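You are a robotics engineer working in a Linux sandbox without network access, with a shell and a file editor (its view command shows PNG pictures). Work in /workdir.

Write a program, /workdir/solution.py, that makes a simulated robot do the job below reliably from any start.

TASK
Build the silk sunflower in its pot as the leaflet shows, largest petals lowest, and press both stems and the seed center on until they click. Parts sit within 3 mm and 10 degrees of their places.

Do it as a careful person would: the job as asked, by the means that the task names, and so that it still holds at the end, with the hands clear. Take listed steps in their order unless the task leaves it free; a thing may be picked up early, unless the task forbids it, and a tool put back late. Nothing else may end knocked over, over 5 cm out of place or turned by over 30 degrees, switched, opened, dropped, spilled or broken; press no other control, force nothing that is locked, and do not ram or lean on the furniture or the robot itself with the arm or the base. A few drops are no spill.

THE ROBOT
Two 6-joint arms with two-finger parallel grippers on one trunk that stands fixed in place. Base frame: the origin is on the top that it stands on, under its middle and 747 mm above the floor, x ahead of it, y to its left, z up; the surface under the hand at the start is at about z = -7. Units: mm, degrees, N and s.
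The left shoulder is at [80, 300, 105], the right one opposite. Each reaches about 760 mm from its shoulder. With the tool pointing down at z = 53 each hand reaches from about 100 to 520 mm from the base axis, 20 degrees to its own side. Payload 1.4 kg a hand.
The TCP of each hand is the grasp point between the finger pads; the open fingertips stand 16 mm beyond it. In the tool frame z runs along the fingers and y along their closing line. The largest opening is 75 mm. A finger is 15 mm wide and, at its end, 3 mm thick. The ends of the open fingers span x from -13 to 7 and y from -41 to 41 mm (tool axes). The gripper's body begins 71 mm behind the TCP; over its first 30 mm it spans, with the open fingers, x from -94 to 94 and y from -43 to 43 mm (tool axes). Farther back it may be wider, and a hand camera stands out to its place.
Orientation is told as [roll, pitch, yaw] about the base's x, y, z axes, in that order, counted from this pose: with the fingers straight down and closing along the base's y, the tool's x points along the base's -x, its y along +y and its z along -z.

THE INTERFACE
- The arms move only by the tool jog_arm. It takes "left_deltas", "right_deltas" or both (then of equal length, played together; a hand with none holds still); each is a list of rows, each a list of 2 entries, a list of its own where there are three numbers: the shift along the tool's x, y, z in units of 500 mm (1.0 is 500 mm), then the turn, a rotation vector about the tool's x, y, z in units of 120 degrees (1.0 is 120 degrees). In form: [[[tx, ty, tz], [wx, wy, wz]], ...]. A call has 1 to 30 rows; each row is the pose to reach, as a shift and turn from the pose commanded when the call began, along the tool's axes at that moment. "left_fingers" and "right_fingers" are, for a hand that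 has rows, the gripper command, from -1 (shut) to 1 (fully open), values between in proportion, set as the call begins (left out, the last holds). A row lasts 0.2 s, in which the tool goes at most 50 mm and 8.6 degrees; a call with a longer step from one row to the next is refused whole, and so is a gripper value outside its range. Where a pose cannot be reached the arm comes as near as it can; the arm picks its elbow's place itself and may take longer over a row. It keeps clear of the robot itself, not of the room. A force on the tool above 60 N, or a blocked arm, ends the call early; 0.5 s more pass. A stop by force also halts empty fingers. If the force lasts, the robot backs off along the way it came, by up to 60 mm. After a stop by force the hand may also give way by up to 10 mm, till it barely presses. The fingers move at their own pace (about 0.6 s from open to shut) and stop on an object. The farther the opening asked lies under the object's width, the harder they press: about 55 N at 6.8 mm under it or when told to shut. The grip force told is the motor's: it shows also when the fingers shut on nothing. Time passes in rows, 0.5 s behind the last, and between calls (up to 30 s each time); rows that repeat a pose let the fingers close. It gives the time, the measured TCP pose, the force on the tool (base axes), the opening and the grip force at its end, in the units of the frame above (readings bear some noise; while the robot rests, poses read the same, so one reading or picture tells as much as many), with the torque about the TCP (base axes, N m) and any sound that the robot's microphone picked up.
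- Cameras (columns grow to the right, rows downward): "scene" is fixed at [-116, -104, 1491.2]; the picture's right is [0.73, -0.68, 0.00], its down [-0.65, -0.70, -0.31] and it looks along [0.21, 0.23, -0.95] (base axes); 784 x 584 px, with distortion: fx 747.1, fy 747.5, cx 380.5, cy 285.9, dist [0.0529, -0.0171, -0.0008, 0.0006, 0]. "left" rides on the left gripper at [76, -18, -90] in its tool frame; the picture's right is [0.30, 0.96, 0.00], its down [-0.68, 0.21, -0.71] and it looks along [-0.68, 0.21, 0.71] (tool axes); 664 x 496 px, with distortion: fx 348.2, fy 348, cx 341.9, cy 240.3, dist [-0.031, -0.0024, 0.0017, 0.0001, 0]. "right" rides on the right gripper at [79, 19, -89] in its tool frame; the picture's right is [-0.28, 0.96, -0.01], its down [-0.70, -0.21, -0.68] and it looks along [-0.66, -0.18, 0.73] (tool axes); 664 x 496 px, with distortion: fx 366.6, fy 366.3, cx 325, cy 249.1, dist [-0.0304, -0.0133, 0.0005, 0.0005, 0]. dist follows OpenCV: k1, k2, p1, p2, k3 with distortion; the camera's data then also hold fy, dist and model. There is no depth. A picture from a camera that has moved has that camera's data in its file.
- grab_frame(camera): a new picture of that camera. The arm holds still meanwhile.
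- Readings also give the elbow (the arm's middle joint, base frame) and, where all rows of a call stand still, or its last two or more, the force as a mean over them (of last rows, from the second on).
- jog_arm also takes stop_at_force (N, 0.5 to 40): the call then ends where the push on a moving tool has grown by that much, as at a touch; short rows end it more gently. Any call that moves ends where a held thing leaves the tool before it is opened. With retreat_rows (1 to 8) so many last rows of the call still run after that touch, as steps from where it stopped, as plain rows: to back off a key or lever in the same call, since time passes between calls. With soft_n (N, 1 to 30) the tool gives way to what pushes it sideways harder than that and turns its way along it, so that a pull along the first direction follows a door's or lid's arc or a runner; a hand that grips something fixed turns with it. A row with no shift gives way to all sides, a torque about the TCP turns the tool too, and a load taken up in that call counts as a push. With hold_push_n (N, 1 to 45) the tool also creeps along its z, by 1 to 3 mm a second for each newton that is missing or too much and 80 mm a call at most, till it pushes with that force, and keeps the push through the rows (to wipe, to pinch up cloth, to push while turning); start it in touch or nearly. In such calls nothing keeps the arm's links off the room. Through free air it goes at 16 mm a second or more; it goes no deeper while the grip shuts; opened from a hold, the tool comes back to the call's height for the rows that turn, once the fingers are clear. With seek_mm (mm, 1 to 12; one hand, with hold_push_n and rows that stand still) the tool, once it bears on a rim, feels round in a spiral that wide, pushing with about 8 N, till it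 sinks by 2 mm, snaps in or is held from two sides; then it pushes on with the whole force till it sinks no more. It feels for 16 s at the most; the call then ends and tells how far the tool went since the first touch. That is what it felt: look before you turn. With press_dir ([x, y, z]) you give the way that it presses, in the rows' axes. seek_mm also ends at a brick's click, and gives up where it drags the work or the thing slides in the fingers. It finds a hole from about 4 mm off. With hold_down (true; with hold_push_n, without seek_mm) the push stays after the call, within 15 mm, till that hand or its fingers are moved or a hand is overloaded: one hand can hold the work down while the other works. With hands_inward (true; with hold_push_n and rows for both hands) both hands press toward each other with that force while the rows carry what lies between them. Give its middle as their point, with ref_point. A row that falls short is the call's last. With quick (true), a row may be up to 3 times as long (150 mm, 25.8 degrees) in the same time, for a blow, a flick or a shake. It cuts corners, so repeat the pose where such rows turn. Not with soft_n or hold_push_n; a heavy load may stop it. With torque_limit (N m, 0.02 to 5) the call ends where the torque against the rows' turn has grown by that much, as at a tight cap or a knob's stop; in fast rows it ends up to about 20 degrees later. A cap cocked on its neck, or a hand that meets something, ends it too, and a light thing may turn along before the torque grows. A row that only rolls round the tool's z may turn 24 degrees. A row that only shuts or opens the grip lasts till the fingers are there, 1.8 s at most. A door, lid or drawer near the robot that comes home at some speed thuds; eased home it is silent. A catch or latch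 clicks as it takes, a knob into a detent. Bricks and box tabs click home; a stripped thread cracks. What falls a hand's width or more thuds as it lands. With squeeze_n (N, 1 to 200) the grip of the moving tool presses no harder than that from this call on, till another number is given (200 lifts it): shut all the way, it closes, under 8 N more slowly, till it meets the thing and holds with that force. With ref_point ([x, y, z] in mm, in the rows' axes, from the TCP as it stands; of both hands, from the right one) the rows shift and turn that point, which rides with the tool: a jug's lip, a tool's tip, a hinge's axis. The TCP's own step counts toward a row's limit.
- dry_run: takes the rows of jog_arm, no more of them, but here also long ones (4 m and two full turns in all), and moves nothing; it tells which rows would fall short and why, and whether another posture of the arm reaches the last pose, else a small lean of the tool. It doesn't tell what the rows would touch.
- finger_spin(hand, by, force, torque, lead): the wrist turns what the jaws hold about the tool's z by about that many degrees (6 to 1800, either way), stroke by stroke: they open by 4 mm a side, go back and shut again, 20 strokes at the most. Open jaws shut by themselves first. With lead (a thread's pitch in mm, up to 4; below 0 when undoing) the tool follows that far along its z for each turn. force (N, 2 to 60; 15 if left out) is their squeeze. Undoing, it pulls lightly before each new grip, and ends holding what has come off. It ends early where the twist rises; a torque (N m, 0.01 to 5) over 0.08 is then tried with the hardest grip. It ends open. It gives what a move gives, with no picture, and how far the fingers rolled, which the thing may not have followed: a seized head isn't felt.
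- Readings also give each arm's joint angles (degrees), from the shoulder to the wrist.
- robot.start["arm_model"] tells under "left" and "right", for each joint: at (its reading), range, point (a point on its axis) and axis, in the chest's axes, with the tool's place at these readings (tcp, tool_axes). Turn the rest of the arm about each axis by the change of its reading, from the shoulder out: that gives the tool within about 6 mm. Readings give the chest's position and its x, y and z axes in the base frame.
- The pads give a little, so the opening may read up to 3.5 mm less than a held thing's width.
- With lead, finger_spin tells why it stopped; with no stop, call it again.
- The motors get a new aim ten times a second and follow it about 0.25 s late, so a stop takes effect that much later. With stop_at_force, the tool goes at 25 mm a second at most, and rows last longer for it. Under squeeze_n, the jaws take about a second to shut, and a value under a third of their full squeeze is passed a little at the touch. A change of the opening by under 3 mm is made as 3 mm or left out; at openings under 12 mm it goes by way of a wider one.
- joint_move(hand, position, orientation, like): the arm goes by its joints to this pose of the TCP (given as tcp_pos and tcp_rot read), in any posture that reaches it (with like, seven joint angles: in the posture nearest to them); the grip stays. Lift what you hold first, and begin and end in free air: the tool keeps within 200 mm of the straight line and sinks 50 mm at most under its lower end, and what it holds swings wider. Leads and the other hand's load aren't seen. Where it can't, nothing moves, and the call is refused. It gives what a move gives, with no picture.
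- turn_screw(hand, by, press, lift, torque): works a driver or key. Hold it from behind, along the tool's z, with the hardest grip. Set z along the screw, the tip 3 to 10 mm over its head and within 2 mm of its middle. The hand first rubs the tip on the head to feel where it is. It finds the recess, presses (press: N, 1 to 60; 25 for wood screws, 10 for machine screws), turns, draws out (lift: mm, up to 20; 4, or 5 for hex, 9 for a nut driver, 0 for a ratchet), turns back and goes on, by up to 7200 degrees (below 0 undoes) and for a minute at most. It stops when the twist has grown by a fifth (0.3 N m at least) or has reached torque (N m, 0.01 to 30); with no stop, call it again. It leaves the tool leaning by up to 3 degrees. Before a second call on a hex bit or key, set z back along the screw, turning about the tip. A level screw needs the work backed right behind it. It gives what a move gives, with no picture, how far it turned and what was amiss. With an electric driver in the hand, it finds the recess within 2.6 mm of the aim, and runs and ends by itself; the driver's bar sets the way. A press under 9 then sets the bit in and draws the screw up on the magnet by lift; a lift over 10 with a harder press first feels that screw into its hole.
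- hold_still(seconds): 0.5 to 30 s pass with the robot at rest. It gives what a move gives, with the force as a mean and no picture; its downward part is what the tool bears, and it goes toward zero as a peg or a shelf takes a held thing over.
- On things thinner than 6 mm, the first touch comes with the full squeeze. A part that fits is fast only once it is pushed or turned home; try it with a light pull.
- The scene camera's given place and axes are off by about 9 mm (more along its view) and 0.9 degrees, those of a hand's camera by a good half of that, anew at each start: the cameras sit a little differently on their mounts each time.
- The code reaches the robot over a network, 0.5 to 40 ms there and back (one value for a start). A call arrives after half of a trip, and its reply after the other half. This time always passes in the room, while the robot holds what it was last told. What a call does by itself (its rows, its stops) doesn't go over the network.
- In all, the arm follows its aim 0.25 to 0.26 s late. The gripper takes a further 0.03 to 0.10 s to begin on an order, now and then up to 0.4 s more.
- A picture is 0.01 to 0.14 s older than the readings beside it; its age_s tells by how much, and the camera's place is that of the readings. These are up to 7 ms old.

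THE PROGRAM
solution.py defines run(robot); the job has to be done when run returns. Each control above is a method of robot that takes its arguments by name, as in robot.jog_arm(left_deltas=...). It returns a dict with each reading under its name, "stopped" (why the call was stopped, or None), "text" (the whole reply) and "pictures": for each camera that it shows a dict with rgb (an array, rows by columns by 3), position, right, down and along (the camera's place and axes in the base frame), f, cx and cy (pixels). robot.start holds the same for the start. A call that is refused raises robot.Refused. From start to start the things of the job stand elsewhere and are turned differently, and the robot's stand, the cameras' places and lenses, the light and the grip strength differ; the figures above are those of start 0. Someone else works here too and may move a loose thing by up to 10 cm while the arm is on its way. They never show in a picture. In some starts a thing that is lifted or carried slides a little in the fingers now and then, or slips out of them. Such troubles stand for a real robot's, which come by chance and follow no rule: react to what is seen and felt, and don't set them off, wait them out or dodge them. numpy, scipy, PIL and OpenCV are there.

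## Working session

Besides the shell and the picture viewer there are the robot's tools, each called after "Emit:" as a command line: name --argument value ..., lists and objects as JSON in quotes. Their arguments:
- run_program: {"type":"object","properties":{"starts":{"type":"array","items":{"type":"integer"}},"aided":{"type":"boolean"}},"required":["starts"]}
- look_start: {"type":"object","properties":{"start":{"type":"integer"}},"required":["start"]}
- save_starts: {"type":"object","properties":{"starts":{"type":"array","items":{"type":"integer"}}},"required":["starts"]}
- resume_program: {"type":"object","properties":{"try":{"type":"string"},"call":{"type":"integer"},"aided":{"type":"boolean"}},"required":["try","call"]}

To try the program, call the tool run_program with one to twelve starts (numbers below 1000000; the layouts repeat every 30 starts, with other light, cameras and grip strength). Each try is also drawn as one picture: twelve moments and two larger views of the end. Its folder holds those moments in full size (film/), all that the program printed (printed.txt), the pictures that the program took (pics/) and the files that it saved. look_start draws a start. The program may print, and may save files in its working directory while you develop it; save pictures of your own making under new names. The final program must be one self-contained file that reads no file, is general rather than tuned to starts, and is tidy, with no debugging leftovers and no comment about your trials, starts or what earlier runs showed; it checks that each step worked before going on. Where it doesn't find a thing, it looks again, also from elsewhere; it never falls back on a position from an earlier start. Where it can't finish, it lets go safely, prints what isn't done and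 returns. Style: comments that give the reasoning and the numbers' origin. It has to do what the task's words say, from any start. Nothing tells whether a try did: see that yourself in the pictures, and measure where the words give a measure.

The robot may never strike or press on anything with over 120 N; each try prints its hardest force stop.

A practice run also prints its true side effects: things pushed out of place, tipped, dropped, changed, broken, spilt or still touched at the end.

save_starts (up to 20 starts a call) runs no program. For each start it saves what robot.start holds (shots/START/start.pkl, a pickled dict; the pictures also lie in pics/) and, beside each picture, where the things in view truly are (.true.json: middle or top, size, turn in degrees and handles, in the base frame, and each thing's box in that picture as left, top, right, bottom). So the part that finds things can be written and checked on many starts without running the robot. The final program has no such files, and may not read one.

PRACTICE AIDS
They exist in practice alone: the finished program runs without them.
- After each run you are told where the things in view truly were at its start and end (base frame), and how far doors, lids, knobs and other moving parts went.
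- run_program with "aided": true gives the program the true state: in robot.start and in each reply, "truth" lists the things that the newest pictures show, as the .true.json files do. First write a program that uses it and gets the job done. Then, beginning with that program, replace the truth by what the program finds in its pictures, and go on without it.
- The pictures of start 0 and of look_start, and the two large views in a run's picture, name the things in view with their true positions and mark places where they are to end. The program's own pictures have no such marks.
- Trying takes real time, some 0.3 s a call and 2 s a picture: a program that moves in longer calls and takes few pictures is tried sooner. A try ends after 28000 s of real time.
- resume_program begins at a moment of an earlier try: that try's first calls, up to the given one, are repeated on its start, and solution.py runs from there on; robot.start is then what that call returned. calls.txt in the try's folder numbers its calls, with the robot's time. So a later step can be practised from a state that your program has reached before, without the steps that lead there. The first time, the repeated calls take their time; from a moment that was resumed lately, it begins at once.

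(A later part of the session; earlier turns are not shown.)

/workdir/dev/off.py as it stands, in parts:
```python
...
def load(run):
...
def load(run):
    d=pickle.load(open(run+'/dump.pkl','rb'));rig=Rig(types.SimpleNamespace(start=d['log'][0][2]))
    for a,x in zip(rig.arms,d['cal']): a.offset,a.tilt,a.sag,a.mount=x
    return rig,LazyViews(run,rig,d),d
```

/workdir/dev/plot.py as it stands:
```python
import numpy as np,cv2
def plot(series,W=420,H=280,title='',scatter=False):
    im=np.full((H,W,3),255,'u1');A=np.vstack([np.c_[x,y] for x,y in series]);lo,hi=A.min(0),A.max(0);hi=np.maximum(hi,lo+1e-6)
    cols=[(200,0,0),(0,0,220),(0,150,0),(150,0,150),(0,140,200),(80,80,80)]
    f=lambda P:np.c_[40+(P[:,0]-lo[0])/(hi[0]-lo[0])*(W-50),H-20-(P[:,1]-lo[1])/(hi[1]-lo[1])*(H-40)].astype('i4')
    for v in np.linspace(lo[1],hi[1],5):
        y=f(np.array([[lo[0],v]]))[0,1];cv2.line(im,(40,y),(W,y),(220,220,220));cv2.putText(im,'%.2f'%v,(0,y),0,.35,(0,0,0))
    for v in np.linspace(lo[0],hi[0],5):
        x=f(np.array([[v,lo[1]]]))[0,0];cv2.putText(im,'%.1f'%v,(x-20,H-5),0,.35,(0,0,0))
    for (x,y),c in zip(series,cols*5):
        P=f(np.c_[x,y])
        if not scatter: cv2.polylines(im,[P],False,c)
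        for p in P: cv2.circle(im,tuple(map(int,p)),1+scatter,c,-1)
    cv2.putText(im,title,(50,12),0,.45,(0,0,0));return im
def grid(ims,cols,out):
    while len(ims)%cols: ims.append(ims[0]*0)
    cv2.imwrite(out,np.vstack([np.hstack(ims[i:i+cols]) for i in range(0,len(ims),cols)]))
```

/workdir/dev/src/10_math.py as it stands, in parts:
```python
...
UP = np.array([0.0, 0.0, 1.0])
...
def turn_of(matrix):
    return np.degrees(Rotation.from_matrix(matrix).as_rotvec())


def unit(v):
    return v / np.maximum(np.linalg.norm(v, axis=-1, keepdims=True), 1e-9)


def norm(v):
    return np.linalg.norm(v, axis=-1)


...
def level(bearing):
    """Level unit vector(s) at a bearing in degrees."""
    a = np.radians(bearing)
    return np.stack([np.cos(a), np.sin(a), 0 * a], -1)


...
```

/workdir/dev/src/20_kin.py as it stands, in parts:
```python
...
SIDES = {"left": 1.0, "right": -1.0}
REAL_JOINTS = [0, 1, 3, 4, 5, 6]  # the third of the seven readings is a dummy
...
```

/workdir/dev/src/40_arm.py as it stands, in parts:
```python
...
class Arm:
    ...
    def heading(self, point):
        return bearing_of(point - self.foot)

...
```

```bash
cd /workdir && cat dev/src/85_build.py
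```

```text
# ---------------------------------------------------------------------------------------------
# Building
# ---------------------------------------------------------------------------------------------
# How deep the parts that click go over their pegs, or the lower stem into the pot; and how far
# the stems' shoulders, on which the loose parts stack, lie under their tips.
CLICK_DEPTH = {LOWER: 28.3, UPPER: 14.0, SEED: 13.7}
SHOULDER = {LOWER: 61.0, UPPER: 53.4}
# The chamfers catch 1.5 mm. The hand's camera is least sure along its line of sight, so the
# tries (mm ahead and across) reach farthest that way.
ASIDES = [(0, 0), (1.5, 0), (-1.5, 0), (0, 1.5), (0, -1.5), (3, 0), (-3, 0),
          (2, 2), (-2, -2), (2, -2), (-2, 2), (4.5, 0), (-4.5, 0), (0, 3), (0, -3)]


def peg_of(flower):
    """What the next part goes onto."""
    return [thing for thing in flower if thing.kind in (POT, *STEMS)][-1]


def cover(peg, height):
    """Note that parts hide the peg up to a height."""
    peg.shown = (peg.p[2] - height) / peg.scale - 1
    peg.guide = TIP_AND_COLLAR if peg.kind is LOWER and peg.shown < 20 else None


def seat_of(rig):
    """The next part as it should sit."""
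    kind, peg, below = ORDER[len(rig.flower)], peg_of(rig.flower), rig.flower[-1]
    bottom = peg.on_axis(CLICK_DEPTH[kind]) if kind in CLICK_DEPTH else peg.on_axis(SHOULDER[peg.kind])
    if kind not in CLICK_DEPTH and below is not peg:
        bottom = peg.on_axis((peg.p[2] - below.p[2]) / rig.scale)
    facing = rig.facing + (LEAF_TURNS[below.kind is LEAF] if kind is LEAF else 0.0)
    return Thing(kind, bottom + kind.length * rig.scale * UP, turn([0, 0, facing]), rig.scale, lifted=True)


def rise_for(rig, seat):
    """How far over its seat a part, or the hand that has left it, is clear of the flower."""
    kind = seat.kind
    clear = max(kind.length + 20, 8 - kind.hanging[:, 3].min()) * rig.scale
    return max(peg_of(rig.flower).p[2] + clear - seat.p[2], kind.depth + 12)


def seat_ease(arm, seat):
    stems = [part for part in arm.rig.flower if part.kind in STEMS]
    return ease(arm, seat, rise_for(arm.rig, seat), stems + arm.rig.unchecked, seat.kind in CLICK_DEPTH)


def next_grip(rig):
    """The best grip that takes the next part straight to its seat, and each arm's ease at the seat."""
    seat = seat_of(rig)
    there = {arm: seat_ease(arm, seat) for arm in rig.arms}
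    return best(Grip(arm, thing, table_ease(arm, thing), there[arm])
                for arm in rig.arms for thing in rig.waiting(seat.kind)), there


def rehearse(rig, facing):
    """Go through the rest of the job in thought, with the bow facing this way.

    Gives how well it goes, and the parts over which the flower would grow before their turn.
    """
    loose, flower, rig.facing = rig.loose, rig.flower, facing
    total, trapped = 0.0, []
    for kind in ORDER[len(flower):]:
        (grip, there), seat = next_grip(rig), seat_of(rig)
        if grip.score > 0:
            total += min(grip.score, 3.0)
        else:
            movable = kind not in STEMS and best(Grip(arm, seat, there[arm], there[arm]) for arm in rig.arms).score > 0
            total -= 2.0 if movable else 30.0
            if movable and kind is not BOW and norm(grip.thing.middle - flower[0].middle) < 220:
                trapped.append((grip.thing, there))
        rig.loose = [thing for thing in rig.loose if thing is not grip.thing]
        balls = seat.balls()
        total += min((distance_to(rig.solids(without=rig.flower), balls[:, :3]) - balls[:, 3]).min() - 20, 0) / 2
        rig.flower = rig.flower + [seat]
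    rig.loose, rig.flower = loose, flower
    return total, facing, trapped


def plan_facing(rig):
    """Pot and stem are round, so the flower may face any way: take the one that suits the arms."""
    _, rig.facing, trapped = max(rehearse(rig, facing) for facing in np.arange(0.0, 360, 20))
    for thing, there in trapped:
        set_aside(rig, thing, there)
    rig.planned = True


def enter(arm, mouth, asides):
    """Bring the held part's lower end 5 mm past a peg's tip, a step on it, or the mouth of a hole.

    If it stands on the rim, it is lifted and tried a little to the side; rubbing round under a
    push would drag the pot. Gives the point at which it went in.
    """
    for ahead, across in asides:
        end, closing = arm.held.on_axis(arm.held.kind.length), bearing_of(arm.pose[1][:, 1])
        aim = mouth + ahead * level(closing - 90) + across * level(closing)
        if arm.point(end)[2] > mouth[2] + 6:
            arm.creep(end, aim + 5 * UP, 4.0)
        if arm.point(end)[2] > mouth[2] + 2 and norm((arm.point(end) - aim)[:2]) > 0.45:
            arm.centre(end, aim + 4 * UP)
        if arm.creep(end, aim - 5 * UP, 1.5):
            note("   entered", (ahead, across), (arm.point(end) - mouth).round(1), arm.rig.robot.n)
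            return aim
        print("   blocked", (ahead, across), (arm.point(end) - mouth).round(1), arm.rig.robot.n)
        arm.relax()
        arm.creep(end, aim + 4 * UP, 3.0)
        if check_hold(arm):
            break
    raise Trouble("the %s does not go on" % arm.held.kind.name)


def slide_down(arm, seat):
    """Slide the held part down its peg; gives how far over its seat it has stopped."""
    end, goal = arm.held.on_axis(seat.kind.length), seat.on_axis(seat.kind.length)
    if arm.point(end)[2] > goal[2] + 6:
        arm.creep(end, goal + 5 * UP, 4.0, 0.8, RUB_LAG)
    if arm.point(end)[2] > goal[2]:
        arm.creep(end, goal - 0.3 * UP, 2.0, 0.8)
    note("   down", (arm.point(end) - goal).round(1), arm.force, "clicks", arm.rig.clicks, arm.rig.robot.n)
    return arm.point(end)[2] - goal[2]


def press(arm):
    """Push the held part straight down, harder and harder, until it clicks."""
    end = arm.held.on_axis(arm.held.kind.length)
    with suppress(Trouble):  # the robot's guard may end it sooner
        for push in np.arange(4.0, MOST_PRESS, 3.0):
            if arm.rig.clicks or arm.force[2] > MOST_PRESS:
                break
            aim = arm.reading + push_offsets(arm.side, arm.q, end, push)
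            arm.drive([np.clip(aim, RANGES[:, 0] + 0.3, RANGES[:, 1] - 0.3)], 0.5)
            note("   press", push, arm.force.round(1), arm.rig.clicks)


def threaded(arm, peg):
    """Whether the hand's camera shows the peg standing out of the held part."""
    part = arm.held.moved(*arm.pose)
    out = (peg.p[2] - part.p[2]) / peg.scale
    return out > 6 and fit_model(peg.model.above(3 - out), [arm.look()], at_height(part.p, peg.p[2]), np.eye(3),
                                 peg.scale, [2.0, 2.0, 2.0, 2.0, 2.0, 0, 0], 5.0).share > 0.35


def mount(arm):
    """Put the held part on the flower."""
    rig, kind, peg = arm.rig, arm.held.kind, peg_of(arm.rig.flower)
    rig.unchecked = []
    if peg.views:  # the part hides much now, so this look is mainly to see that the pot is still there
        with suppress(Cramped):
            measure(arm, peg, 1, earlier=peg.views)
    else:
        measure(arm, peg)
    seat = seat_of(rig)
    for _ in range(3):
        p, R = placing_pose(arm, seat, seat_ease(arm, seat))
        arm.approach(p + rise_for(rig, seat) * UP, R)
        if not check_hold(arm):
            break
    rig.clicks, peg.views = 0, []
    rig.unchecked = [seat, seat.moved(peg.p - seat.on_axis(kind.length), np.eye(3))]
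    entry = enter(arm, peg.p, ASIDES)
    if kind in (BOW, LEAF):  # the collars pass the thin tip easily, and then meet the thick shaft
        entry = enter(arm, entry + peg.on_axis(13.6) - peg.p, ASIDES[:7])
    seat.p = seat.p + at_height(entry - peg.p, 0.0)
    short = slide_down(arm, seat)
    if rig.jams < 2 and not rig.clicks and (short > 6 if kind in CLICK_DEPTH else not threaded(arm, peg)):
        rig.jams += 1
        arm.relax()
        if arm.creep(arm.held.on_axis(kind.length), at_height(entry, peg.p[2] + 4), 3.0, 0.8):
            raise Trouble("the %s did not slide onto its peg" % kind.name)
    if kind in CLICK_DEPTH:
        press(arm)
    rig.unchecked.append(let_go(arm))


def as_it_sits(arm):
    """Measure the newest part; None if it is not on the flower."""
    rig, peg = arm.rig, peg_of(arm.rig.flower)
    seat, left = rig.unchecked[0], rig.unchecked[-1]
    part = Thing(seat.kind, seat.p, seat.R, seat.scale, lifted=True)
    if part.kind in CLICK_DEPTH:
        for part.p in (seat.p, left.p):
            with suppress(Missing):
                measure(arm, part)
                return part
        return seat if rig.clicks else None
    if left.p[2] < seat.p[2] + 7:
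        cover(peg, seat.p[2] + 1)
    measure(arm, peg)
    views = peg.views
    fits = [fit_model(part.model, views, at_height(seat_of(rig).p, z), seat.R, seat.scale, [0.5, 0.5, 1.5, 4.0, 4.0, 0, 0], 1.0)
            for z in np.arange(seat.p[2], max(left.p[2], seat.p[2]) + 5, 2.0)]
    fit = max(fits, key=lambda fit: sum(fit.shares))
    if np.mean(fit.shares) < 0.36:
        return None
    part.p = fit.p
    if part.kind.marks is not None:  # a leaf's weight tips it by 5 degrees
        part.R = part.R @ turn([0, 0, facing_in(part, views, 5.0 * (part.kind is LEAF))])
    part.R = swing(UP, fit.R[:, 2]) @ part.R
    return part


def set_right(grip, seat):
    """Take the part on the flower again, straighten and turn it, and push it home."""
    arm, part = grip.arm, grip.thing
    take(grip, rise_for(arm.rig, part))
    R0 = arm.pose[1]
    turning = turn_of(swing(part.R[:, 2], UP) if part.kind.marks is None else seat.R @ part.R.T)
    for share in np.linspace(0, 1, int(norm(turning) / 8) + 2):
        R = turn(share * turning) @ R0
        arm.line(part.p + UP - R @ arm.held.p, R, 0.2)
    slide_down(arm, seat)
    if part.kind in CLICK_DEPTH:
        press(arm)
    arm.rig.unchecked = [seat, let_go(arm)]


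def inspect(arm):
    """See how the newest part sits. If all is well it joins the flower; else it is set right."""
    rig = arm.rig
    part = as_it_sits(arm) or as_it_sits(arm)
    seat = seat_of(rig)
    kind = seat.kind
    if part is None:
        rig.unchecked = []
        rig.fallen.add(kind)
        raise Trouble("the %s is not on the flower" % kind.name)
    high = part.p[2] - seat.p[2]
    askew = 0.0 if kind.marks is None else abs(wrap(part.facing - seat.facing))
    note("%s: %.1f mm high, %.0f degrees askew, leans %.0f" % (kind.name, high, askew, angle_between(part.R[:, 2], UP)), rig.robot.n)
    # The task allows 3 mm and 10 degrees, and the leaves follow the bow. Leaves tip under their own
    # weight and rings ride on springy petals, until the next click presses them flat.
    if kind in CLICK_DEPTH:
        fault = "" if rig.clicks else "has not clicked"
    elif high > (5.5 if kind in RINGS else 2.8 + 0.35 * angle_between(part.R[:, 2], UP)):
        fault = "sits %.0f mm too high" % high
    else:
        fault = "is turned by %.0f degrees" % askew if askew > (15 if kind is BOW else 5) else ""
    if fault and rig.corrections < 4:
        print("The %s %s." % (kind.name, fault))
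        rig.corrections += 1
        rig.unchecked = [seat, part]
        own, other = (Grip(each, part, seat_ease(each, part), seat_ease(each, seat)) for each in (arm, rig.other(arm)))
        if own.score > np.clip(other.score, 0.0, 4.0 if kind in CLICK_DEPTH else 2.0):
            set_right(own, seat)
            return
        if other.score > 0:
            rig.use(other.arm)  # it has to measure the part with its own camera first
            return
    if fault and (kind is not BOW or high > 2.8):
        rig.faults.append("the %s %s" % (kind.name, fault))
    print("The %s is on." % kind.name)
    if kind is BOW:
        rig.facing, seat.R = part.facing, turn([0, 0, part.facing])
    cover(peg_of(rig.flower), max(part.p[2], seat.p[2]))
    seat.views = part.views
    rig.flower.append(seat)
    rig.unchecked, rig.jams, rig.corrections = [], 0, 0
    for each in rig.arms:
        each.shyness = 0.0


def recover(rig, trouble):
    """Bring what is known up to date after a step went wrong."""
    print("Trouble:", trouble, rig.robot.n)
    for arm in rig.arms:
        arm.shyness = max(arm.shyness - 3.0 * isinstance(trouble, Cramped), -12.0)
        if arm.held is not None:
            arm.fingers(0.0)
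            if not holds(arm, arm.held):
                kind = arm.held.kind
                print("The %s has slipped out of the fingers." % kind.name)
                rig.hints = [arm.source, Thing(kind, at_height(arm.pose[0], rig.table), np.eye(3), rig.scale)]
                rig.fallen.add(kind)
                if kind in STEMS and not rig.unchecked:
                    rig.loose.append(arm.source)  # it may be back in its hole
                arm.held = None
                arm.fingers(kind.width + SPARE_OPENING)
            elif isinstance(trouble, Missing) and trouble.thing is arm.held:
                arm.tries += 1
    if isinstance(trouble, Missing) and trouble.thing in rig.loose:
        thing = trouble.thing
        gone = (*STEMS, BLOCK) if thing.kind in (*STEMS, BLOCK) else ()
        rig.hints = [other for other in rig.loose if other is thing or other.kind in gone]
        rig.loose = [other for other in rig.loose if other not in rig.hints]
        rig.missed += rig.hints
        rig.headroom = TALL_THINGS if gone else FLAT_THINGS
    elif isinstance(trouble, Missing) and trouble.thing in rig.flower:
        for part in rig.flower:
            part.views, part.doubt = [], 100.0  # things get moved by up to 10 cm


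def advance(rig):
    """Do the next thing that the job needs."""
    holder = [arm for arm in rig.arms if arm.held is not None]
    if rig.flower and rig.flower[0].doubt:
        find_flower(rig.use(rig.other(holder[0])) if holder else rig.working)
    elif holder and holder[0].tries >= 3:  # start afresh, with a new grip and perhaps the other arm
        holder[0].tries, rig.unchecked = 0, []
        put_down(rig.use(holder[0]), holder[0].source)
    elif holder:
        holder[0].tries += 1
        mount(rig.use(holder[0]))
    elif rig.unchecked:
        inspect(rig.working)
    else:
        take_stock(rig)
        if ORDER[len(rig.flower)] is BOW and not rig.planned:
            plan_facing(rig)
        grip, there = next_grip(rig)
        if grip.score > 0:
            arm, peg = rig.use(grip.arm), peg_of(rig.flower)
            if not any(view.arm is arm for view in peg.views):
                measure(arm, peg)
            fetch(arm, grip.thing, there[arm])
        else:
            measure(nearest_arm(rig, grip.thing), grip.thing)
            if next_grip(rig)[0].score <= 0:
                set_aside(rig, grip.thing, there)


def build(rig):
    first_look(rig)
    for done in range(1, len(ORDER)):
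        trouble = None
        for _ in range(20):
            try:
                if trouble is not None:
                    recover(rig, trouble)
                trouble = None
                advance(rig)
            except Lost:
                raise
            except Trouble as new:
                trouble = new
            if len(rig.flower) > done:
                break
        else:
            raise Lost("the %s cannot be put on" % ORDER[done].name)


def finish(rig):
    """Set down what is still held, and draw both hands back."""
    for arm in sorted(rig.arms, key=lambda arm: arm is not rig.working):
        for _ in range(3):
            with suppress(Trouble):
                if arm.held is not None:
                    put_down(rig.use(arm), arm.source)
        for _ in range(3):
            with suppress(Trouble):
                rig.retire(arm)


def run(robot):
    rig = Rig(robot)
    try:
        build(rig)
    except Trouble as trouble:
        print("Giving up: %s." % trouble)
    finish(rig)
    undone = rig.faults + ["the %s is not on" % kind.name for kind in ORDER[max(len(rig.flower), 1):]]
    print("Not done: %s." % "; ".join(undone) if undone else "The sunflower is built; all three clicks were heard.")
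```

```bash
cd /workdir && cat dev/e9.py dev/devkit.py dev/off.py dev/ed.py; ls runs | tail -30
```

```text
_run,_Rig,_advance,_first=run,Rig,advance,first_look
RESUME=None
def run(robot):
    np.set_printoptions(suppress=True,precision=2,linewidth=200)
    robot=Tap(robot);hook(robot);G=globals();snaps={}
    if RESUME:
        rig=thaw(pickle.load(open('/workdir/runs/%s/snaps.pkl'%RESUME[0],'rb'))[RESUME[1]],robot);robot.n=RESUME[1];robot.log+=[('x',{},{},'')]*robot.n;G['first_look']=lambda rig:None
        robot.log[0]=pickle.load(open('/workdir/runs/%s/dump.pkl'%RESUME[0],'rb'))['log'][0]
    else: rig=_Rig(robot)
    def adv(rig):
        if len(rig.flower)<len(ORDER): snaps[robot.n]=freeze(rig);note('@%d'%robot.n);_advance(rig)
    G['Rig']=lambda robot:rig;G['advance']=adv
    try: _run(robot);verdict(robot)
    except Exception: traceback.print_exc(limit=-3)
    finally: dump(robot,rig);pickle.dump(snaps,open('snaps.pkl','wb'))
import pickle, json, time, os, traceback
DEBUG = {}
import builtins
def note(*a):
    with open('notes.txt','a') as f: builtins.print(*a,file=f)
SAID={}
def say(*a):
    k=str(a[:2])[:70] if not str(a[0]).startswith('   [') else str(a[1])[:40];SAID[k]=SAID.get(k,0)+1
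    if SAID[k]<3: builtins.print(' '.join(map(str,a))[:170])
class Tap:
    """records every call"""
    def __init__(s, robot): s.r=robot; s.start=robot.start; s.Refused=robot.Refused; s.n=0; s.tag=''; s.log=[('start',{},robot.start,'')]; s.truth={}
    def __getattr__(s, name):
        f=getattr(s.r,name)
        def call(**kw):
            rep=f(**kw); s.n+=1; s.log.append((name,kw,{k:v for k,v in rep.items() if k!='pictures'},s.tag))
            extra=[l for l in rep['text'].split('\n') if name=='jog_arm' and not l.startswith(('t:','left_','right_','chest','left joints','right joints','stops so far'))]
            if extra: (note if extra==['heard: snap'] else print)('   [%d]'%s.n,extra)
            return rep
        return call
KK={'planter':'POT','lower':'LOWER','upper':'UPPER','bow':'BOW','silk leaf':'LEAF','calyx':'CALYX','large':'LARGE','middle':'MIDDLE','small':'SMALL','seed':'SEED'}
def truth_refind(rig,th,shift):
    for a in rig.arms: rig.use(a)
    T=rig.robot.grab_frame(camera='scene')['truth'];k=th.kind;s=rig.scale;c=[]
    for t in T:
        if any(n in t['name'] and globals()[v] is k for n,v in KK.items()):
            R=turn([0,0,t['yaw']]);c.append((at_height(t['centre'],th.p[2])-(40*s*R[:,0] if k is LEAF else -15.5*s*R[:,1] if k is BOW else 0)+shift*[1,1,0],R))
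    th.p,th.R=min(c,key=lambda x:norm(x[0]-th.p))
def truth_things(rig):
    T=rig.robot.start['truth']; pot=[t for t in T if 'planter' in t['name']][0];rig.table=pot['foot_top_z'][0]+2;s=pot['size'][0]/100
    K={'planter':POT,'lower':LOWER,'upper':UPPER,'bow':BOW,'silk leaf':LEAF,'calyx':CALYX,'large':LARGE,'middle':MIDDLE,'small':SMALL,'seed':SEED}
    for t in T:
        c=np.array(t['centre']);sz=np.array(t['size']);R=turn([0,0,t['yaw']])
        if t['name']=='leaflet':
            rig.fixed['leaflet']=Box(c-R[:,1]*32,R@turn([-27,0,0]),[sz[0]/2+15,20,sz[2]*.57]);rig.fixed['back']=Box(c+R[:,1]*32,R@turn([27,0,0]),[sz[0]/2+15,20,sz[2]*.57])
        elif t['name']=='stem block': rig.loose.append(Thing(BLOCK,at_height(c,rig.table+34*s),R,s))
        for n,k in K.items():
            if n in t['name']:
                p=at_height(c,rig.table+k.tall*s)-(40*s*R[:,0] if k is LEAF else -15.5*s*R[:,1] if k is BOW else 0)
                (rig.flower if k is POT else rig.loose).append(Thing(k,p,R,s))
def overlay(v,model,f,half=None,k=3,size=240,centre=None):
    R=f.R*f.scale;c=v.pixels(f.p if centre is None else centre);half=half or size/k/2;k=size/half/2
    M=np.array([[-k,0,size/2+k*c[0]],[0,-k,size/2+k*c[1]]]) if v.arm else np.array([[k,0,size/2-k*c[0]],[0,k,size/2-k*c[1]]])
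    im=cv2.warpAffine(np.ascontiguousarray(v.rgb[...,::-1]),M,(size,size),flags=cv2.INTER_CUBIC);im=(255*(im/255.)**.8).astype('u1')
    for e in model.edges(np.linalg.solve(R,v.place-f.p)):
        if not len(e.points): continue
        e=e.keep(v.shows(f.p+e.points@R.T))
        if not len(e.points): continue
        px,n=e.drawn(v,f.p,R);w,s=nearest_edges(v,px,n,e.tint,2.)
        for a,g in zip(px,s):
            a=M@np.r_[a,1];cv2.circle(im,(int(a[0]*16),int(a[1]*16)),10,(255,255,255) if g>.25 else (255,0,255),-1,shift=4)
    cv2.putText(im,' '.join('%.2f'%s for s in f.shares),(2,12),0,.4,(0,0,255))
    return im
def hook(robot):
    """log fits and views"""
    G=globals();G['print']=lambda *a:(str(a[0]).endswith(' is on.') or str(a[0]).startswith('   blocked') or say(*a),note(*a));fm=G['fit_model'];DEBUG.update(ims=[],views=[],fits=[])
    def fit(model,views,p,R,scale,spread,*a,**k):
        f=fm(model,views,p,R,scale,spread,*a,**k);v=views[-1];low=max(model.lowest,model.profile[-1,1]);big=max(model.profile[:,0].max()*1.5,-low*.65,20)
        im=overlay(v,model,f,half=big*v.zoom(f.p),centre=f.p+f.R[:,2]*low/2,size=200);cv2.putText(im,'%d:%d'%(len(DEBUG['ims']),robot.n),(2,196),0,.4,(0,0,255));DEBUG['ims'].append(im)
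        DEBUG['fits'].append((robot.n,[x.index for x in views],p,R,scale,spread,a,k,model.profile,model.lowest))
        note('      fit#%d [%d]'%(len(DEBUG['ims'])-1,robot.n),'shares',np.round(f.shares,2),'moved',(f.p-p).round(2),'turn',turn_of(R.T@f.R).round(1),'scale %.3f'%f.scale);return f
    G['fit_model']=fit;init=View.__init__
    def vinit(s,picture,arm=None):
        init(s,picture,arm);s.index=len(DEBUG['views']);cv2.imwrite('v%03d.png'%s.index,s.rgb[...,::-1]);DEBUG['views'].append(dict(picture={k:v for k,v in picture.items() if k!='rgb'},arm=arm and arm.name,play=arm and s.play,width=arm and s.width,call=robot.n,tag=robot.tag))
    View.__init__=vinit;sp=G['spot']
    def spot2(view,*a):
        L=sp(view,*a)
        note('   spot v%d %s'%(view.index,view.arm.name[0] if view.arm else 'S'),' '.join('%s(%.0f,%.0f)%.2f/%.1f'%(t.thing.kind.name[:5],*t.thing.p[:2],t.score,t.whole) for t in L));return L
    G['spot']=spot2
def dump(robot,rig):
    pickle.dump(dict(log=robot.log,views=DEBUG['views'],fits=DEBUG['fits'],cal=[(a.offset,a.tilt,a.sag,a.mount) for a in rig.arms],specks=DEBUG.get('specks')),open('dump.pkl','wb'))
    ims=DEBUG['ims']
    for k in range(0,len(ims),48):
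        x=ims[k:k+48];x+=[x[0]*0]*(-len(x)%8);cv2.imwrite('fits%d.jpg'%(k//48),np.vstack([np.hstack(x[i:i+8]) for i in range(0,len(x),8)]))
import io
def _named():
    return {n:v for n,v in globals().items() if isinstance(v,(Kind,type)) or callable(v) and getattr(v,'__globals__',None) is globals()}
def freeze(rig):
    ids={id(v):n for n,v in _named().items() if n not in('Rig','_Rig')};ids[id(rig.robot)]='@robot';ids[id(rig)]='@rig';f=io.BytesIO()
    class P(pickle.Pickler):
        def persistent_id(s,o): return '@none' if isinstance(o,list) and o and isinstance(o[0],View) else ids.get(id(o))
    P(f).dump(rig.__dict__);return f.getvalue()
def thaw(data,robot):
    C=globals().get('_Rig',Rig);rig=C.__new__(C);N=dict(_named(),**{'@robot':robot,'@rig':rig})
    class U(pickle.Unpickler):
        def persistent_load(s,n): return [] if n=='@none' else N[n]
    rig.__dict__=U(io.BytesIO(data)).load();return rig
def verdict(robot):
    """compact summary of the true end state (aided only)"""
    if 'truth' not in robot.start: return
    T=robot.grab_frame(camera='scene')['truth'];pot=[t for t in T if 'planter' in t['name']][0];s=pot['size'][0]/100;c=np.array(pot['centre']);bow=[t['yaw'] for t in T if 'bow' in t['name']]+[0]
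    builtins.print('TRUE',' '.join('%s %.0f/%.0f/%s%s'%([v for n,v in KK.items() if n in t['name']][0][:3],(t['centre'][2]-c[2])/s,norm((t['centre']-c)[:2]),t['tilt'],'/%.0f'%wrap(t['yaw']-bow[0]) if 'silk' in t['name'] else '') for t in T if any(n in t['name'] for n in KK) and t is not pot),'cpu %.0f'%time.process_time())
"""offline helpers: load the sources and replay a log"""
import glob,sys,os,types
sys.path.insert(0,'/workdir/dev')
for f in ['/workdir/dev/devkit.py']+sorted(glob.glob('/workdir/dev/src/[1-8]*.py')): exec(compile(open(f).read(),f,'exec'))
from plot import plot,grid
np.set_printoptions(suppress=True,precision=2,linewidth=220)
def replay(run):
    log=pickle.load(open(run+'/log.pkl','rb'))
    rig=Rig(types.SimpleNamespace(start=log[0][2])); views=[]
    for k,(name,kw,rep,tag) in enumerate(log):
        if name=='grab_frame':
            c=kw['camera'];v=View(rep['pictures'][c],None if c=='scene' else rig.arms[list(SIDES).index(c)]);v.tag=tag;v.call=k;v.truth=rep.get('truth');views.append(v)
            if c!='scene': v.fused=v.arm.reading.copy()
        elif 'left_tcp_pos' in rep:
            rig.note(rep)
            for a in rig.arms:
                if a.name+'_deltas' in kw:
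                    p0,R0=a.command;poses=[(p0+R0@np.array(t)*500,R0@turn(np.array(w)*120)) for t,w in kw[a.name+'_deltas']]
                    J=inverse(a.side,*map(np.array,zip(*poses)))
                    for q in J: a.play=np.where(np.abs(J[-1]-q)>1.5,PLAY*np.sign(q-J[-1]),a.play)
                    p,R=poses[-1];p1,R1=forward(a.side,a.reading);a.command=p+.1*(p1-p),turn(.1*turn_of(R1@R.T))@R
    return rig,views,log

def cached(run):
    """replayed and calibrated old-format run"""
    f=run+'/cal.pkl';rig,V,log=replay(run)
    if os.path.exists(f): st=pickle.load(open(f,'rb'))
    else:
        pts=calibrate(rig.arms,[v for v in V if v.tag=='cal']);print(run,np.median(DEBUG['err']).round(3),DEBUG['x'][:,12:].ravel())
        st=[(a.offset,a.tilt,a.sag,a.mount) for a in rig.arms],pts;pickle.dump(st,open(f,'wb'))
    for a,x in zip(rig.arms,st[0]): a.offset,a.tilt,a.sag,a.mount=x
    for v in V:
        if v.arm: v.relocate()
    rig.specks=st[1]
    return rig,V,log[0][2]['truth']
RUNS=[os.path.dirname(f) for f in sorted(glob.glob('/workdir/runs/01[01]*/ba.pkl'))]

def load(run):
    d=pickle.load(open(run+'/dump.pkl','rb'));rig=Rig(types.SimpleNamespace(start=d['log'][0][2]));V=[]
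    for a,x in zip(rig.arms,d['cal']): a.offset,a.tilt,a.sag,a.mount=x
    for r in d['views']:
        a=r['arm'] and rig.arms[list(SIDES).index(r['arm'])]
        if a: a.play,a.width=r['play'],r['width']
        v=View(dict(r['picture'],rgb=cv2.imread(run+'/v%03d.png'%len(V))[...,::-1]),a);v.index=len(V);v.tag,v.call=r['tag'],r['call'];V.append(v)
    return rig,V,d

def track(run,first,last,spot=(0,0,10),step=1):
    """print the tool's way between two calls"""
    rig,V,d=load(run)
    for a in rig.arms: a.play=np.zeros(6)
    for k,(name,kw,rep,tag) in enumerate(d['log']):
        if 'left_tcp_pos' not in rep or k==0: continue
        rig.note(rep)
        for a in rig.arms:
            if a.name+'_deltas' in kw:
                p0,R0=a.command;t,w=kw[a.name+'_deltas'][-1];a.command=p0+R0@np.array(t)*500,R0@turn(np.array(w)*120)
                if len(kw[a.name+'_deltas'])>8:
                    (p,R),(p1,R1)=a.command,forward(a.side,a.reading);a.command=p+.1*(p1-p),turn(.1*turn_of(R1@R.T))@R
                if first<=k<=last and k%step==0: print(k,a.name[0],a.point(np.array(spot,float)).round(1),'lag',a.lag.round(1),'F',a.force,'w',a.width)

def show(run,calls,out='viz/a.jpg',cols=3,k=.8,cam=None):
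    """pictures taken at these calls (or in ranges), upright"""
    d=pickle.load(open(run+'/dump.pkl','rb'));ims=[]
    for i,r in enumerate(d['views']):
        if any(r['call']==c if np.isscalar(c) else c[0]<=r['call']<=c[1] for c in calls):
            im=cv2.imread(run+'/v%03d.png'%i);im=np.ascontiguousarray(im[::-1,::-1]) if r['arm'] else cv2.resize(im,(664,496))
            cv2.putText(im,'%s %d'%(run[-7:],r['call']),(4,20),0,.7,(0,0,255),2);ims.append(cv2.resize(im,None,fx=k,fy=k,interpolation=cv2.INTER_AREA))
    return ims
def sheet(ims,cols=3,out='viz/a.jpg'):
    ims=list(ims)+[ims[0]*0]*(-len(ims)%cols);cv2.imwrite(out,np.vstack([np.hstack(ims[i:i+cols]) for i in range(0,len(ims),cols)]))

def truths(run):
    d=pickle.load(open(run+'/dump.pkl','rb'))
    return [(k,rep['truth']) for k,(name,kw,rep,tag) in enumerate(d['log']) if rep.get('truth')]
def history(run,key,first=0,last=99999,tol=1.0):
    """print a thing's true place whenever it changes"""
    old={}
    for k,T in truths(run):
        for t in T:
            if key in t['name'] and first<=k<=last:
                x=np.r_[t['centre'],t['yaw']];n=t.get('id',t['name'])
                if all(np.abs(x-o).max()>tol for o in old.get(n,[])[-2:]): print(k,t['name'][:14],t['centre'],t['size'],t['yaw'],t.get('foot_top_z'));old.setdefault(n,[]).append(x)

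def held_history(run,tol=1.6):
    """true place of whatever is between the fingers, in the tool frame (as read), when it changes"""
    rig,V,d=load(run);old=None
    for k,(name,kw,rep,tag) in enumerate(d['log']):
        if 'left_tcp_pos' not in rep or k==0 or not rep.get('truth'): continue
        rig.note(rep)
        for a in rig.arms:
            if rep[a.name+'_grasp_force']>8 and a.width>3:
                p,R=a.pose;t=min(rep['truth'],key=lambda t:norm(t['centre']-p)*(1 if old and t['name']==old[0] else 3));x=(t['centre']-p)@R
                yield k,t,x,R,a.width,rep[a.name+'_grasp_force'];old=(t['name'],x)
def fitims(run,ids):
    out=[]
    for i in ids:
        im=cv2.imread(run+'/fits%d.jpg'%(i//48));j=i%48;out.append(im[j//8*200:j//8*200+200,j%8*200:j%8*200+200])
    return out

class Stop(Exception): pass
class NoRobot:
    Refused=KeyError;n=0
    def __getattr__(s,n):
        def f(**kw): raise Stop(n)
        return f
def snap(run,call=None):
    S=pickle.load(open('runs/'+run+'/snaps.pkl','rb'));return thaw(S[max(k for k in S if call is None or k<=call)],NoRobot())
def why(arm,q,hand=None,without=()):
    """the nearest things to a posture"""
    rig=arm.rig;hand=arm.hand() if hand is None else hand;m,r=arm_balls(arm,q,hand);m=m[0];c=len(hand);o=rig.other(arm);om,orr=o.balls(o.q)
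    N=[('stand%d'%i,s) for i,s in enumerate(STAND)]+[('guard%d'%i,s) for i,s in enumerate(GUARD)]+list(rig.fixed.items())+[('other',Balls(om,orr+12))]+[(t.kind.name,s) for t in rig.loose+rig.flower+rig.unchecked if t not in without for s in t.solids()]+list(zip(('table','wall'),rig.bounds(without)))
    L=[((s.distance(m)-r).min(),n,(s.distance(m)-r).argmin()) for n,s in N]+[((norm(m[:c,None]-m[None,-5:])-r[:c,None]-r[-5:]).min(),'own',0),(Post(arm.foot,85,60,170).distance(m[0])-r[0],'camshoulder',0)]
    return ' '.join('%s#%d:%.0f'%(n,b,g) for g,n,b in sorted(L)[:4])
note=lambda *a:None

def cmdtrack(run,first,last):
    """commanded against read tool place"""
    d=pickle.load(open('runs/'+run+'/dump.pkl','rb'));rig=Rig(types.SimpleNamespace(start=d['log'][0][2]))
    for k,(name,kw,rep,tag) in enumerate(d['log']):
        if 'left_tcp_pos' not in rep or k==0: continue
        rig.note(rep)
        for a in rig.arms:
            if a.name+'_deltas' in kw:
                p0,R0=a.command;rows=kw[a.name+'_deltas'];t,w=rows[-1];a.command=p0+R0@np.array(t)*500,R0@turn(np.array(w)*120);dp=a.command[0]-p0
                if len(rows)>8:
                    (p,R),(p1,R1)=a.command,forward(a.side,a.reading);a.command=p+.1*(p1-p),turn(.1*turn_of(R1@R.T))@R
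                if first<=k<=last: print(k,len(rows),'dcmd',dp.round(1),'cz %.1f'%a.command[0][2],forward(a.side,a.reading)[0].round(1),'q',a.reading[1:4].round(1),'lag',a.lag[1:4].round(1),'F',a.force)

def entry(run,at,first,last,key,pegkey,step=1):
    """the held part's end against the peg, as thought and as true"""
    R=snap(run,at);arm=[a for a in R.arms if a.held is not None][0];end=arm.held.on_axis(arm.held.kind.length);peg=peg_of(R.flower).p
    rig,V,d=load('runs/'+run)
    for a in rig.arms: a.play=np.zeros(6)
    for k,(name,kw,rep,tag) in enumerate(d['log']):
        if 'left_tcp_pos' not in rep or k==0: continue
        rig.note(rep)
        for a in rig.arms:
            if a.name+'_deltas' in kw:
                p0,R0=a.command;t,w=kw[a.name+'_deltas'][-1];a.command=p0+R0@np.array(t)*500,R0@turn(np.array(w)*120)
                if len(kw[a.name+'_deltas'])>8:
                    (p,R),(p1,R1)=a.command,forward(a.side,a.reading);a.command=p+.1*(p1-p),turn(.1*turn_of(R1@R.T))@R
                if first<=k<=last and k%step==0:
                    T=[[t for t in rep.get('truth',[]) if n in t['name']] for n in (key,pegkey)];s=''
                    if all(T): t=min(T[0],key=lambda t:norm(t['centre']-a.pose[0]));s='true %s tilt %s peg %s'%((np.array(t['centre'])-T[1][0]['centre']).astype(int),t['tilt'],np.int0(T[1][0]['centre'][:2]) if hasattr(np,'int0') else np.array(T[1][0]['centre'][:2],int))
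                    print(k,(a.point(end)-peg).round(1),'lag',a.lag[1:4].round(1),'F',a.force.round().astype(int),s)

class LazyViews:
    def __init__(s,run,rig,d): s.run,s.rig,s.d=run,rig,d
    def __len__(s): return len(s.d['views'])
    def __getitem__(s,i):
        r=s.d['views'][i];a=r['arm'] and s.rig.arms[list(SIDES).index(r['arm'])]
        if a: a.play,a.width=r['play'],r['width']
        v=View(dict(r['picture'],rgb=cv2.imread(s.run+'/v%03d.png'%i)[...,::-1]),a);v.index=i;v.call=r['call'];return v
    def at(s,a,b): return [s[i] for i,r in enumerate(s.d['views']) if a<=r['call']<=b]
def load(run):
    d=pickle.load(open(run+'/dump.pkl','rb'));rig=Rig(types.SimpleNamespace(start=d['log'][0][2]))
    for a,x in zip(rig.arms,d['cal']): a.offset,a.tilt,a.sag,a.mount=x
    return rig,LazyViews(run,rig,d),d
import glob
def sub(f,a,b,n=1):
    f=f if '/' in f else glob.glob('/workdir/dev/src/%s*'%f)[0]
    s=open(f).read();assert a in s,(f,a);open(f,'w').write(s.replace(a,b,n))
def cut(f,a,b,new):
    """replace from a up to (not including) b; b None = to the end"""
    f=f if '/' in f else glob.glob('/workdir/dev/src/%s*'%f)[0]
    s=open(f).read();i=s.index(a);j=len(s) if b is None else s.index(b,i+1);open(f,'w').write(s[:i]+new+s[j:])
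029_start12
029_start13
029_start20
029_start24
029_start26
029_start27
029_start3
029_start5
030_start1
030_start14
030_start15
030_start16
030_start17
030_start18
030_start2
030_start20
030_start21
030_start24
031_start14
031_start22
031_start23
031_start24
031_start29
031_start33
031_start36
031_start39
031_start40
031_start41
031_start50
031_start56
```

```bash
cd /workdir && cat dev/farviews.py; ls -la /tmp/far*.pkl; cat dev/src/60_calib.py
```

```text
"""each single view of a thing on the table against the truth"""
exec(open('/workdir/dev/off.py').read())
NAME={v:k for k,v in KK.items()};out=[]
for run in sorted(sum((glob.glob('runs/%s*'%a) for a in sys.argv[1:]),[])):
    rig,V,d=load(run);done=set();T={}
    Ts=truths(run)
    for f in d['fits']:
        call,ids,p,R,scale,spread,a,k,profile,lowest=f
        if ids[-1] in done or len(a)>2 or p[2]>130: continue
        kinds=[n for n in ('CALYX','LARGE','MIDDLE','SMALL','SEED','POT','LOWER','UPPER') if globals()[n].model.profile.shape==profile.shape and np.allclose(globals()[n].model.profile,profile)]
        tr=[t for t in d['log'][call][2].get('truth',[]) for n in kinds if NAME[n] in t['name'] and norm((t['centre']-p)[:2])<30 and (t['tilt'] or 0)<3]
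        if not tr: continue
        t=tr[0];kind=[globals()[n] for n in kinds if NAME[n] in t['name']][0];done.add(ids[-1]);v=V[ids[-1]]
        fit=fit_model(kind.model.above(lowest),[v],p,np.eye(3),scale,[8,8,8,.5,.5,0,0],20.)
        if fit.share<.75: continue
        out.append(dict(run=run,call=call,arm=v.arm.name,kind=kind.name,p=fit.p,place=v.place,true=at_height(t['centre'],t['foot_top_z'][1]),reading=v.reading,play=v.play,share=fit.share,px=v.pixels(fit.p),chest=d['log'][call-1][2].get('chest axes'),chestp=d['log'][call-1][2].get('chest position'),other=d['log'][call-1][2][rig.other(v.arm).name+'_joint angles']))
pickle.dump(out,open('/tmp/far.pkl','wb'));print(len(out))
-rw-r--r-- 1 agent agent 552924 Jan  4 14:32 /tmp/far.pkl
-rw-r--r-- 1 agent agent 660828 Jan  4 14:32 /tmp/far2.pkl
# ---------------------------------------------------------------------------------------------
# Calibration. The readings are off by degrees, the fits are a millimetre wide. So each start
# begins with pictures from many postures; the joint offsets and the cameras' mounts are those
# that make the same specks (leaflet, parts, room) line up in all of them.
# ---------------------------------------------------------------------------------------------
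# Spreads of the unknowns: joint offsets, mount shift (mm), mount turn, foot tilt (degrees), sag.
SPREAD = np.array([0.7, 0.5, 0.5, 2.2, 1.2, 2.7] + [5.0] * 3 + [0.4] * 3 + [0.25] * 2 + [0.008, 0.02, 0.04])
WOBBLE = 0.04  # degrees that a joint is off in one picture alone; now and then it is far more


def speck_tracks(views):
    """Specks seen in three or more views: view numbers, speck numbers, pinhole coordinates."""
    sift = cv2.SIFT_create(1100, contrastThreshold=0.02)
    found = []
    for view in views:
        keys, looks = sift.detectAndCompute(cv2.cvtColor(view.rgb, cv2.COLOR_RGB2GRAY), None)
        if looks is None:
            keys, looks = [], np.ones((0, 128), np.float32)
        pixels = np.array([key.pt for key in keys]).reshape(-1, 2) - 0.25  # SIFT's doubling shifts them
        found.append((view.flat(pixels), np.sqrt(looks / np.maximum(looks.sum(1, keepdims=True), 1))))
    parent = {}

    def root(node):
        while parent.setdefault(node, node) != node:
            node = parent[node]
        return node

    for i, (xy_i, looks_i) in enumerate(found):
        for j, (xy_j, looks_j) in enumerate(found[:i]):
            if min(len(xy_i), len(xy_j)) < 20:
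                continue
            apart = np.sqrt(np.maximum(2 - 2 * looks_i @ looks_j.T, 0))
            best, two = apart.argmin(1), np.partition(apart, 1, axis=1)
            good = (two[:, 0] < 0.75 * two[:, 1]) & (apart.argmin(0)[best] == np.arange(len(best)))
            good &= norm(xy_i - xy_j[best]) > 0.01  # specks on the fingers ride along
            good = np.flatnonzero(good)
            if len(good) < 16:
                continue
            _, agree = cv2.findEssentialMat(xy_i[good], xy_j[best[good]], np.eye(3), cv2.USAC_ACCURATE,
                                            0.999, 0.8 / views[i].focal[0])
            if agree is not None and agree.sum() >= 14:
                for k in good[agree[:, 0] > 0]:
                    parent[root((i, k))] = root((j, best[k]))
    tracks = {}
    for node in parent:
        tracks.setdefault(root(node), []).append(node)
    tracks = [t for t in tracks.values() if len({i for i, _ in t}) == len(t) >= 3]
    if len(tracks) < 100:
        raise Trouble("too few specks to calibrate the arms")
    return (np.array([i for t in tracks for i, _ in t]), np.repeat(np.arange(len(tracks)), list(map(len, tracks))),
            np.array([found[i][0][k] for t in tracks for i, k in t]))


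def cross_matrix(v):
    return np.cross(np.eye(3), v[..., None, :])


def calibrate(arms, views, tracks=None):
    """Bundle adjustment. Sets the arms' offsets and mounts; gives the well-seen specks' places."""
    which, speck, seen = tracks or speck_tracks(views)
    size, count = len(SPREAD), speck[-1] + 1
    owner = np.array([arms.index(view.arm) for view in views])
    readings, plays = np.array([v.reading for v in views]), np.array([v.play for v in views])
    focal = np.array([view.focal[0] for view in views])[which, None]
    columns = np.c_[size * owner[which, None] + np.arange(size), size * len(arms) + 6 * which[:, None] + np.arange(6)]

    def cameras(x):
        places, axes = np.zeros((len(views), 3)), np.zeros((len(views), 3, 3))
        for k, (arm, part) in enumerate(zip(arms, x)):
            arm.offset, arm.tilt = part[:6].copy(), turn(FOOT_TILT + [*part[12:14], 0])
            arm.sag = SAG + [0, *part[14:], 0, 0]
            arm.mount = arm.told_mount[0] + part[6:9], turn(part[9:12]) @ arm.told_mount[1]
            mine = owner == k
            p, R = arm.pose_at(arm.true_joints(readings[mine], plays[mine] + wobble[mine]))
            places[mine], axes[mine] = p + R @ arm.mount[0], R @ arm.mount[1]
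        return places, axes

    def by_speck(values):
        return np.add.reduceat(values, np.searchsorted(speck, np.arange(count)))

    x, wobble = np.zeros((len(arms), size)), np.zeros((len(views), 6))
    places, axes = cameras(x)
    # First guess: the depth along a speck's first ray at which its other rays pass nearest.
    rays = unit(np.einsum("nij,nj->ni", axes[which], np.c_[seen, np.ones(len(seen))]))
    first = np.searchsorted(speck, np.arange(count))
    tries = places[which[first], None] + np.geomspace(150, 5000, 40)[:, None] * rays[first, None]
    misses = by_speck(norm(unit(tries[speck] - places[which, None]) - rays[:, None]))
    points = tries[np.arange(count), misses.argmin(1)]

    for step in range(32):
        moves = []
        for k in range(size):
            nudged = cameras(x + 1e-3 * np.eye(size)[k])
            moves.append(np.c_[nudged[0] - places, np.radians(turn_of(nudged[1] @ axes.transpose(0, 2, 1)))] / 1e-3)
        moves = np.stack(moves, -1)
        sight = points[speck] - places[which]
        c = np.einsum("nji,nj->ni", axes[which], sight)
        depth = np.maximum(c[:, 2:], 30)
        error = (c[:, :2] / depth - seen) * focal
        # Wrong matches lose their say as the tolerance shrinks from 25 px to the specks' own noise.
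        weight = 1 / np.sqrt(1 + (norm(error) / max(0.5, 25 * 0.82 ** step)) ** 2) / 0.6
        lens = np.concatenate([np.tile(np.eye(2), (len(c), 1, 1)), -(c[:, :2] / depth)[..., None]], 2)
        d_point = (weight[:, None] * focal / depth)[..., None] * lens @ axes[which].transpose(0, 2, 1)
        d_own = np.concatenate([-d_point, d_point @ cross_matrix(sight)], 2) @ moves[which]
        d_arms = np.zeros((len(c), 2, x.size + wobble.size))
        np.put_along_axis(d_arms, columns[:, None], np.concatenate([d_own, d_own[..., :6]], 2), 2)
        misfit = (error * weight[:, None])[..., None]
        damping = (3 / norm(points - places.mean(0)))[:, None, None] ** 2 * np.eye(3)
        inverse_point = np.linalg.inv(by_speck(d_point.transpose(0, 2, 1) @ d_point) + damping)
        mixed, pull = by_speck(d_point.transpose(0, 2, 1) @ d_arms), by_speck(d_point.transpose(0, 2, 1) @ misfit)
        # The specks' places are eliminated first (Schur complement), which leaves a small system.
        prior = np.r_[np.tile(SPREAD, len(arms)) ** -2.0, 1 / (WOBBLE ** 2 + wobble.ravel() ** 2 / 4)]
        flat, shared = d_arms.reshape(-1, len(prior)), (inverse_point @ mixed).reshape(-1, len(prior))
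        normal = flat.T @ flat + np.diag(prior) - shared.T @ mixed.reshape(shared.shape)
        slope = flat.T @ misfit.ravel() + prior * np.r_[x.ravel(), wobble.ravel()] - shared.T @ pull.ravel()
        change = -np.linalg.solve(normal, slope)
        points -= (inverse_point @ (pull + mixed @ change[:, None]))[..., 0]
        x += change[:x.size].reshape(x.shape)
        wobble += change[x.size:].reshape(wobble.shape)
        places, axes = cameras(x)

    for view in views:
        view.relocate()
    good = norm(error) < 1.5
    if min(good[owner[which] == k].sum() for k in range(len(arms))) < 300:
        raise Trouble("the pictures do not agree well enough to calibrate the arms")
    spread = np.sqrt(np.trace(inverse_point, axis1=1, axis2=2))
    DEBUG.update(x=x, cov=np.linalg.inv(normal), err=norm(error), which=which, wobble=wobble)
    return points[(by_speck(good.astype(int)) >= 3) & (spread < 5)]
```

```bash
cd /workdir && cat > /tmp/a.py <<'E'
exec(open('/workdir/dev/off.py').read())
F=pickle.load(open('/tmp/far.pkl','rb'))
for run in ('031_start29','031_start39'):
    rig,V,d=load('runs/'+run)
    for a in rig.arms: print(run,a.name,a.offset.round(2),a.sag.round(3),turn_of(a.tilt).round(2))
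    for f in F:
        if run in f['run'] and f['reading'][1]>40:
            ray=unit(f['p']-f['place']);e=f['p']-f['true'];a=rig.arms[list(SIDES).index(f['arm'])]
            out=level(a.heading(f['p']));sd=np.cross(UP,out);side=unit(np.cross(ray,UP));upv=np.cross(side,ray)
            pic=[v for v in d['views'] if v['call']==f['call']][0]['picture']
            prev=[d['log'][k][2] for k in range(f['call']-1,0,-1) if 'left_tcp_pos' in d['log'][k][2]][0]
            jr=np.array(prev[a.name+'_joint angles'])[REAL_JOINTS]
            print(f['call'],f['arm'][0],f['kind'][:5],'q',f['reading'].round(1),'dq',(f['reading']-jr).round(1),'e ray %.1f side %.1f up %.1f'%(e@ray,e@side,e@upv),'d %.0f'%norm(f['p']-f['place']))
E
python3 /tmp/a.py | cut -c1-190 | head -90
```

```text
031_start29 left [-0.18  0.3  -0.02 -4.63  1.59 -1.3 ] [0.   0.05 0.06 0.32 0.87 1.  ] [-0.01 -1.28  0.  ]
031_start29 right [ 0.3   0.01  0.01 -5.69 -1.08 -0.16] [0.   0.04 0.05 0.26 0.87 1.  ] [-0.26 -0.82  0.  ]
201 r lower q [ 48.7  41.9  50.3  72.   68.5 -47. ] dq [-0.1 -0.  -0.  -0.1  0.1  0. ] e ray 2.9 side 17.1 up -0.3 d 123
537 l calyx q [ 6.9 46.4 60.6 47.6 88.5  1.5] dq [ 0.1 -0.   0.1 -0.1 -0.  -0.1] e ray 15.2 side -7.5 up 11.0 d 141
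539 l calyx q [ -0.6  54.8  43.8  63.3  57.8 -49.6] dq [-0.   0.1 -0.  -0.  -0.  -0. ] e ray 3.7 side -10.7 up 6.5 d 148
543 l calyx q [  3.7  50.   52.8  54.   73.  -24.1] dq [ 0.  -0.1  0.2 -0.1  0.  -0. ] e ray 7.1 side -11.7 up 8.4 d 137
545 l calyx q [ 6.7 45.  63.6 47.4 86.5 -2. ] dq [ 0.1 -0.1  0.1 -0.1 -0.  -0. ] e ray 14.4 side -8.7 up 9.8 d 147
031_start39 left [ 0.46  0.49  0.15 -4.97  1.09  6.64] [0.   0.05 0.06 0.27 0.87 1.  ] [-0.14 -1.49  0.  ]
031_start39 right [-0.54 -0.19 -0.07 -3.33  0.06  0.22] [0.   0.05 0.05 0.26 0.87 1.  ] [ 0.02 -0.61  0.  ]
1184 l calyx q [ -6.1  55.4  42.9  68.8 110.3  42.2] dq [-0.1 -0.1  0.1 -0.  -0.   0. ] e ray -7.1 side 10.9 up 2.1 d 116
1206 l calyx q [ -0.6  42.4  70.6  38.6 112.7  24. ] dq [-0.  -0.   0.2 -0.  -0.   0. ] e ray 2.7 side 18.8 up 0.4 d 123
1414 l small q [-17.2  57.7  39.9  46.4  76.6 -21.4] dq [-0.   0.  -0.1  0.  -0.  -0. ] e ray 2.7 side 8.4 up 11.3 d 117
1416 l small q [ -9.   57.1  41.8  51.9 130.1  36.7] dq [ 0.  -0.2  0.4 -0.2 -0.1  0.1] e ray -7.1 side 13.0 up 4.9 d 140
1418 l small q [-17.3  48.   59.9  38.5  91.8  -4.4] dq [-0.   0.  -0.  -0.  -0.   0.1] e ray 9.7 side 11.8 up 6.3 d 153
1441 l small q [-19.1  58.2  39.3  49.5  88.9  -8.5] dq [-0.   0.   0.1 -0.1 -0.   0.1] e ray 2.6 side 8.5 up 10.7 d 129
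1443 l small q [-11.1  59.3  38.3  40.9 109.1  11.4] dq [-0.  -0.  -0.   0.  -0.1  0.1] e ray -7.2 side 12.6 up 5.7 d 126
1445 l small q [-17.8  47.4  60.8  37.   91.3  -4.8] dq [-0.1 -0.   0.  -0.  -0.   0.1] e ray 10.4 side 12.2 up 6.0 d 154
1485 l small q [-17.2  59.3  36.9  48.1 100.3   6.9] dq [-0.   0.   0.1 -0.1 -0.   0. ] e ray -2.0 side 11.5 up 9.6 d 118
1487 l small q [-23.3  51.1  56.4  39.7  53.5 -43. ] dq [-0.   0.1 -0.2  0.   0.   0. ] e ray 14.8 side 1.7 up 6.9 d 129
1489 l small q [-18.3  48.1  60.6  36.4  90.8  -5.6] dq [-0.   0.   0.1 -0.  -0.   0.1] e ray 10.6 side 11.8 up 6.2 d 149
1585 l small q [-20.1  58.3  42.2  44.   86.7  -9.2] dq [-0.1 -0.   0.1 -0.   0.   0. ] e ray 6.5 side 8.2 up 10.1 d 125
1587 l small q [-10.7  57.8  43.6  39.5 101.7   5.4] dq [-0.  -0.1  0.1 -0.  -0.   0.1] e ray -2.0 side 14.3 up 6.9 d 141
1589 l small q [-17.6  51.5  53.2  39.6  92.   -4.7] dq [-0.1 -0.1  0.  -0.1 -0.   0.1] e ray 8.6 side 11.7 up 7.0 d 148
1721 l small q [-17.8  55.3  45.8  39.3  88.3  -8.7] dq [ 0.   0.   0.   0.  -0.1  0. ] e ray 5.0 side 10.6 up 9.9 d 132
1723 l small q [-11.9  64.4  32.8  52.3 124.1  33.6] dq [-0.1 -0.2  0.4 -0.1 -0.1  0. ] e ray -7.7 side 10.6 up 9.1 d 124
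1725 l small q [-17.8  45.7  62.5  30.7  91.1  -4.5] dq [-0. -0. -0.  0.  0.  0.] e ray 11.0 side 12.7 up 6.0 d 161
```

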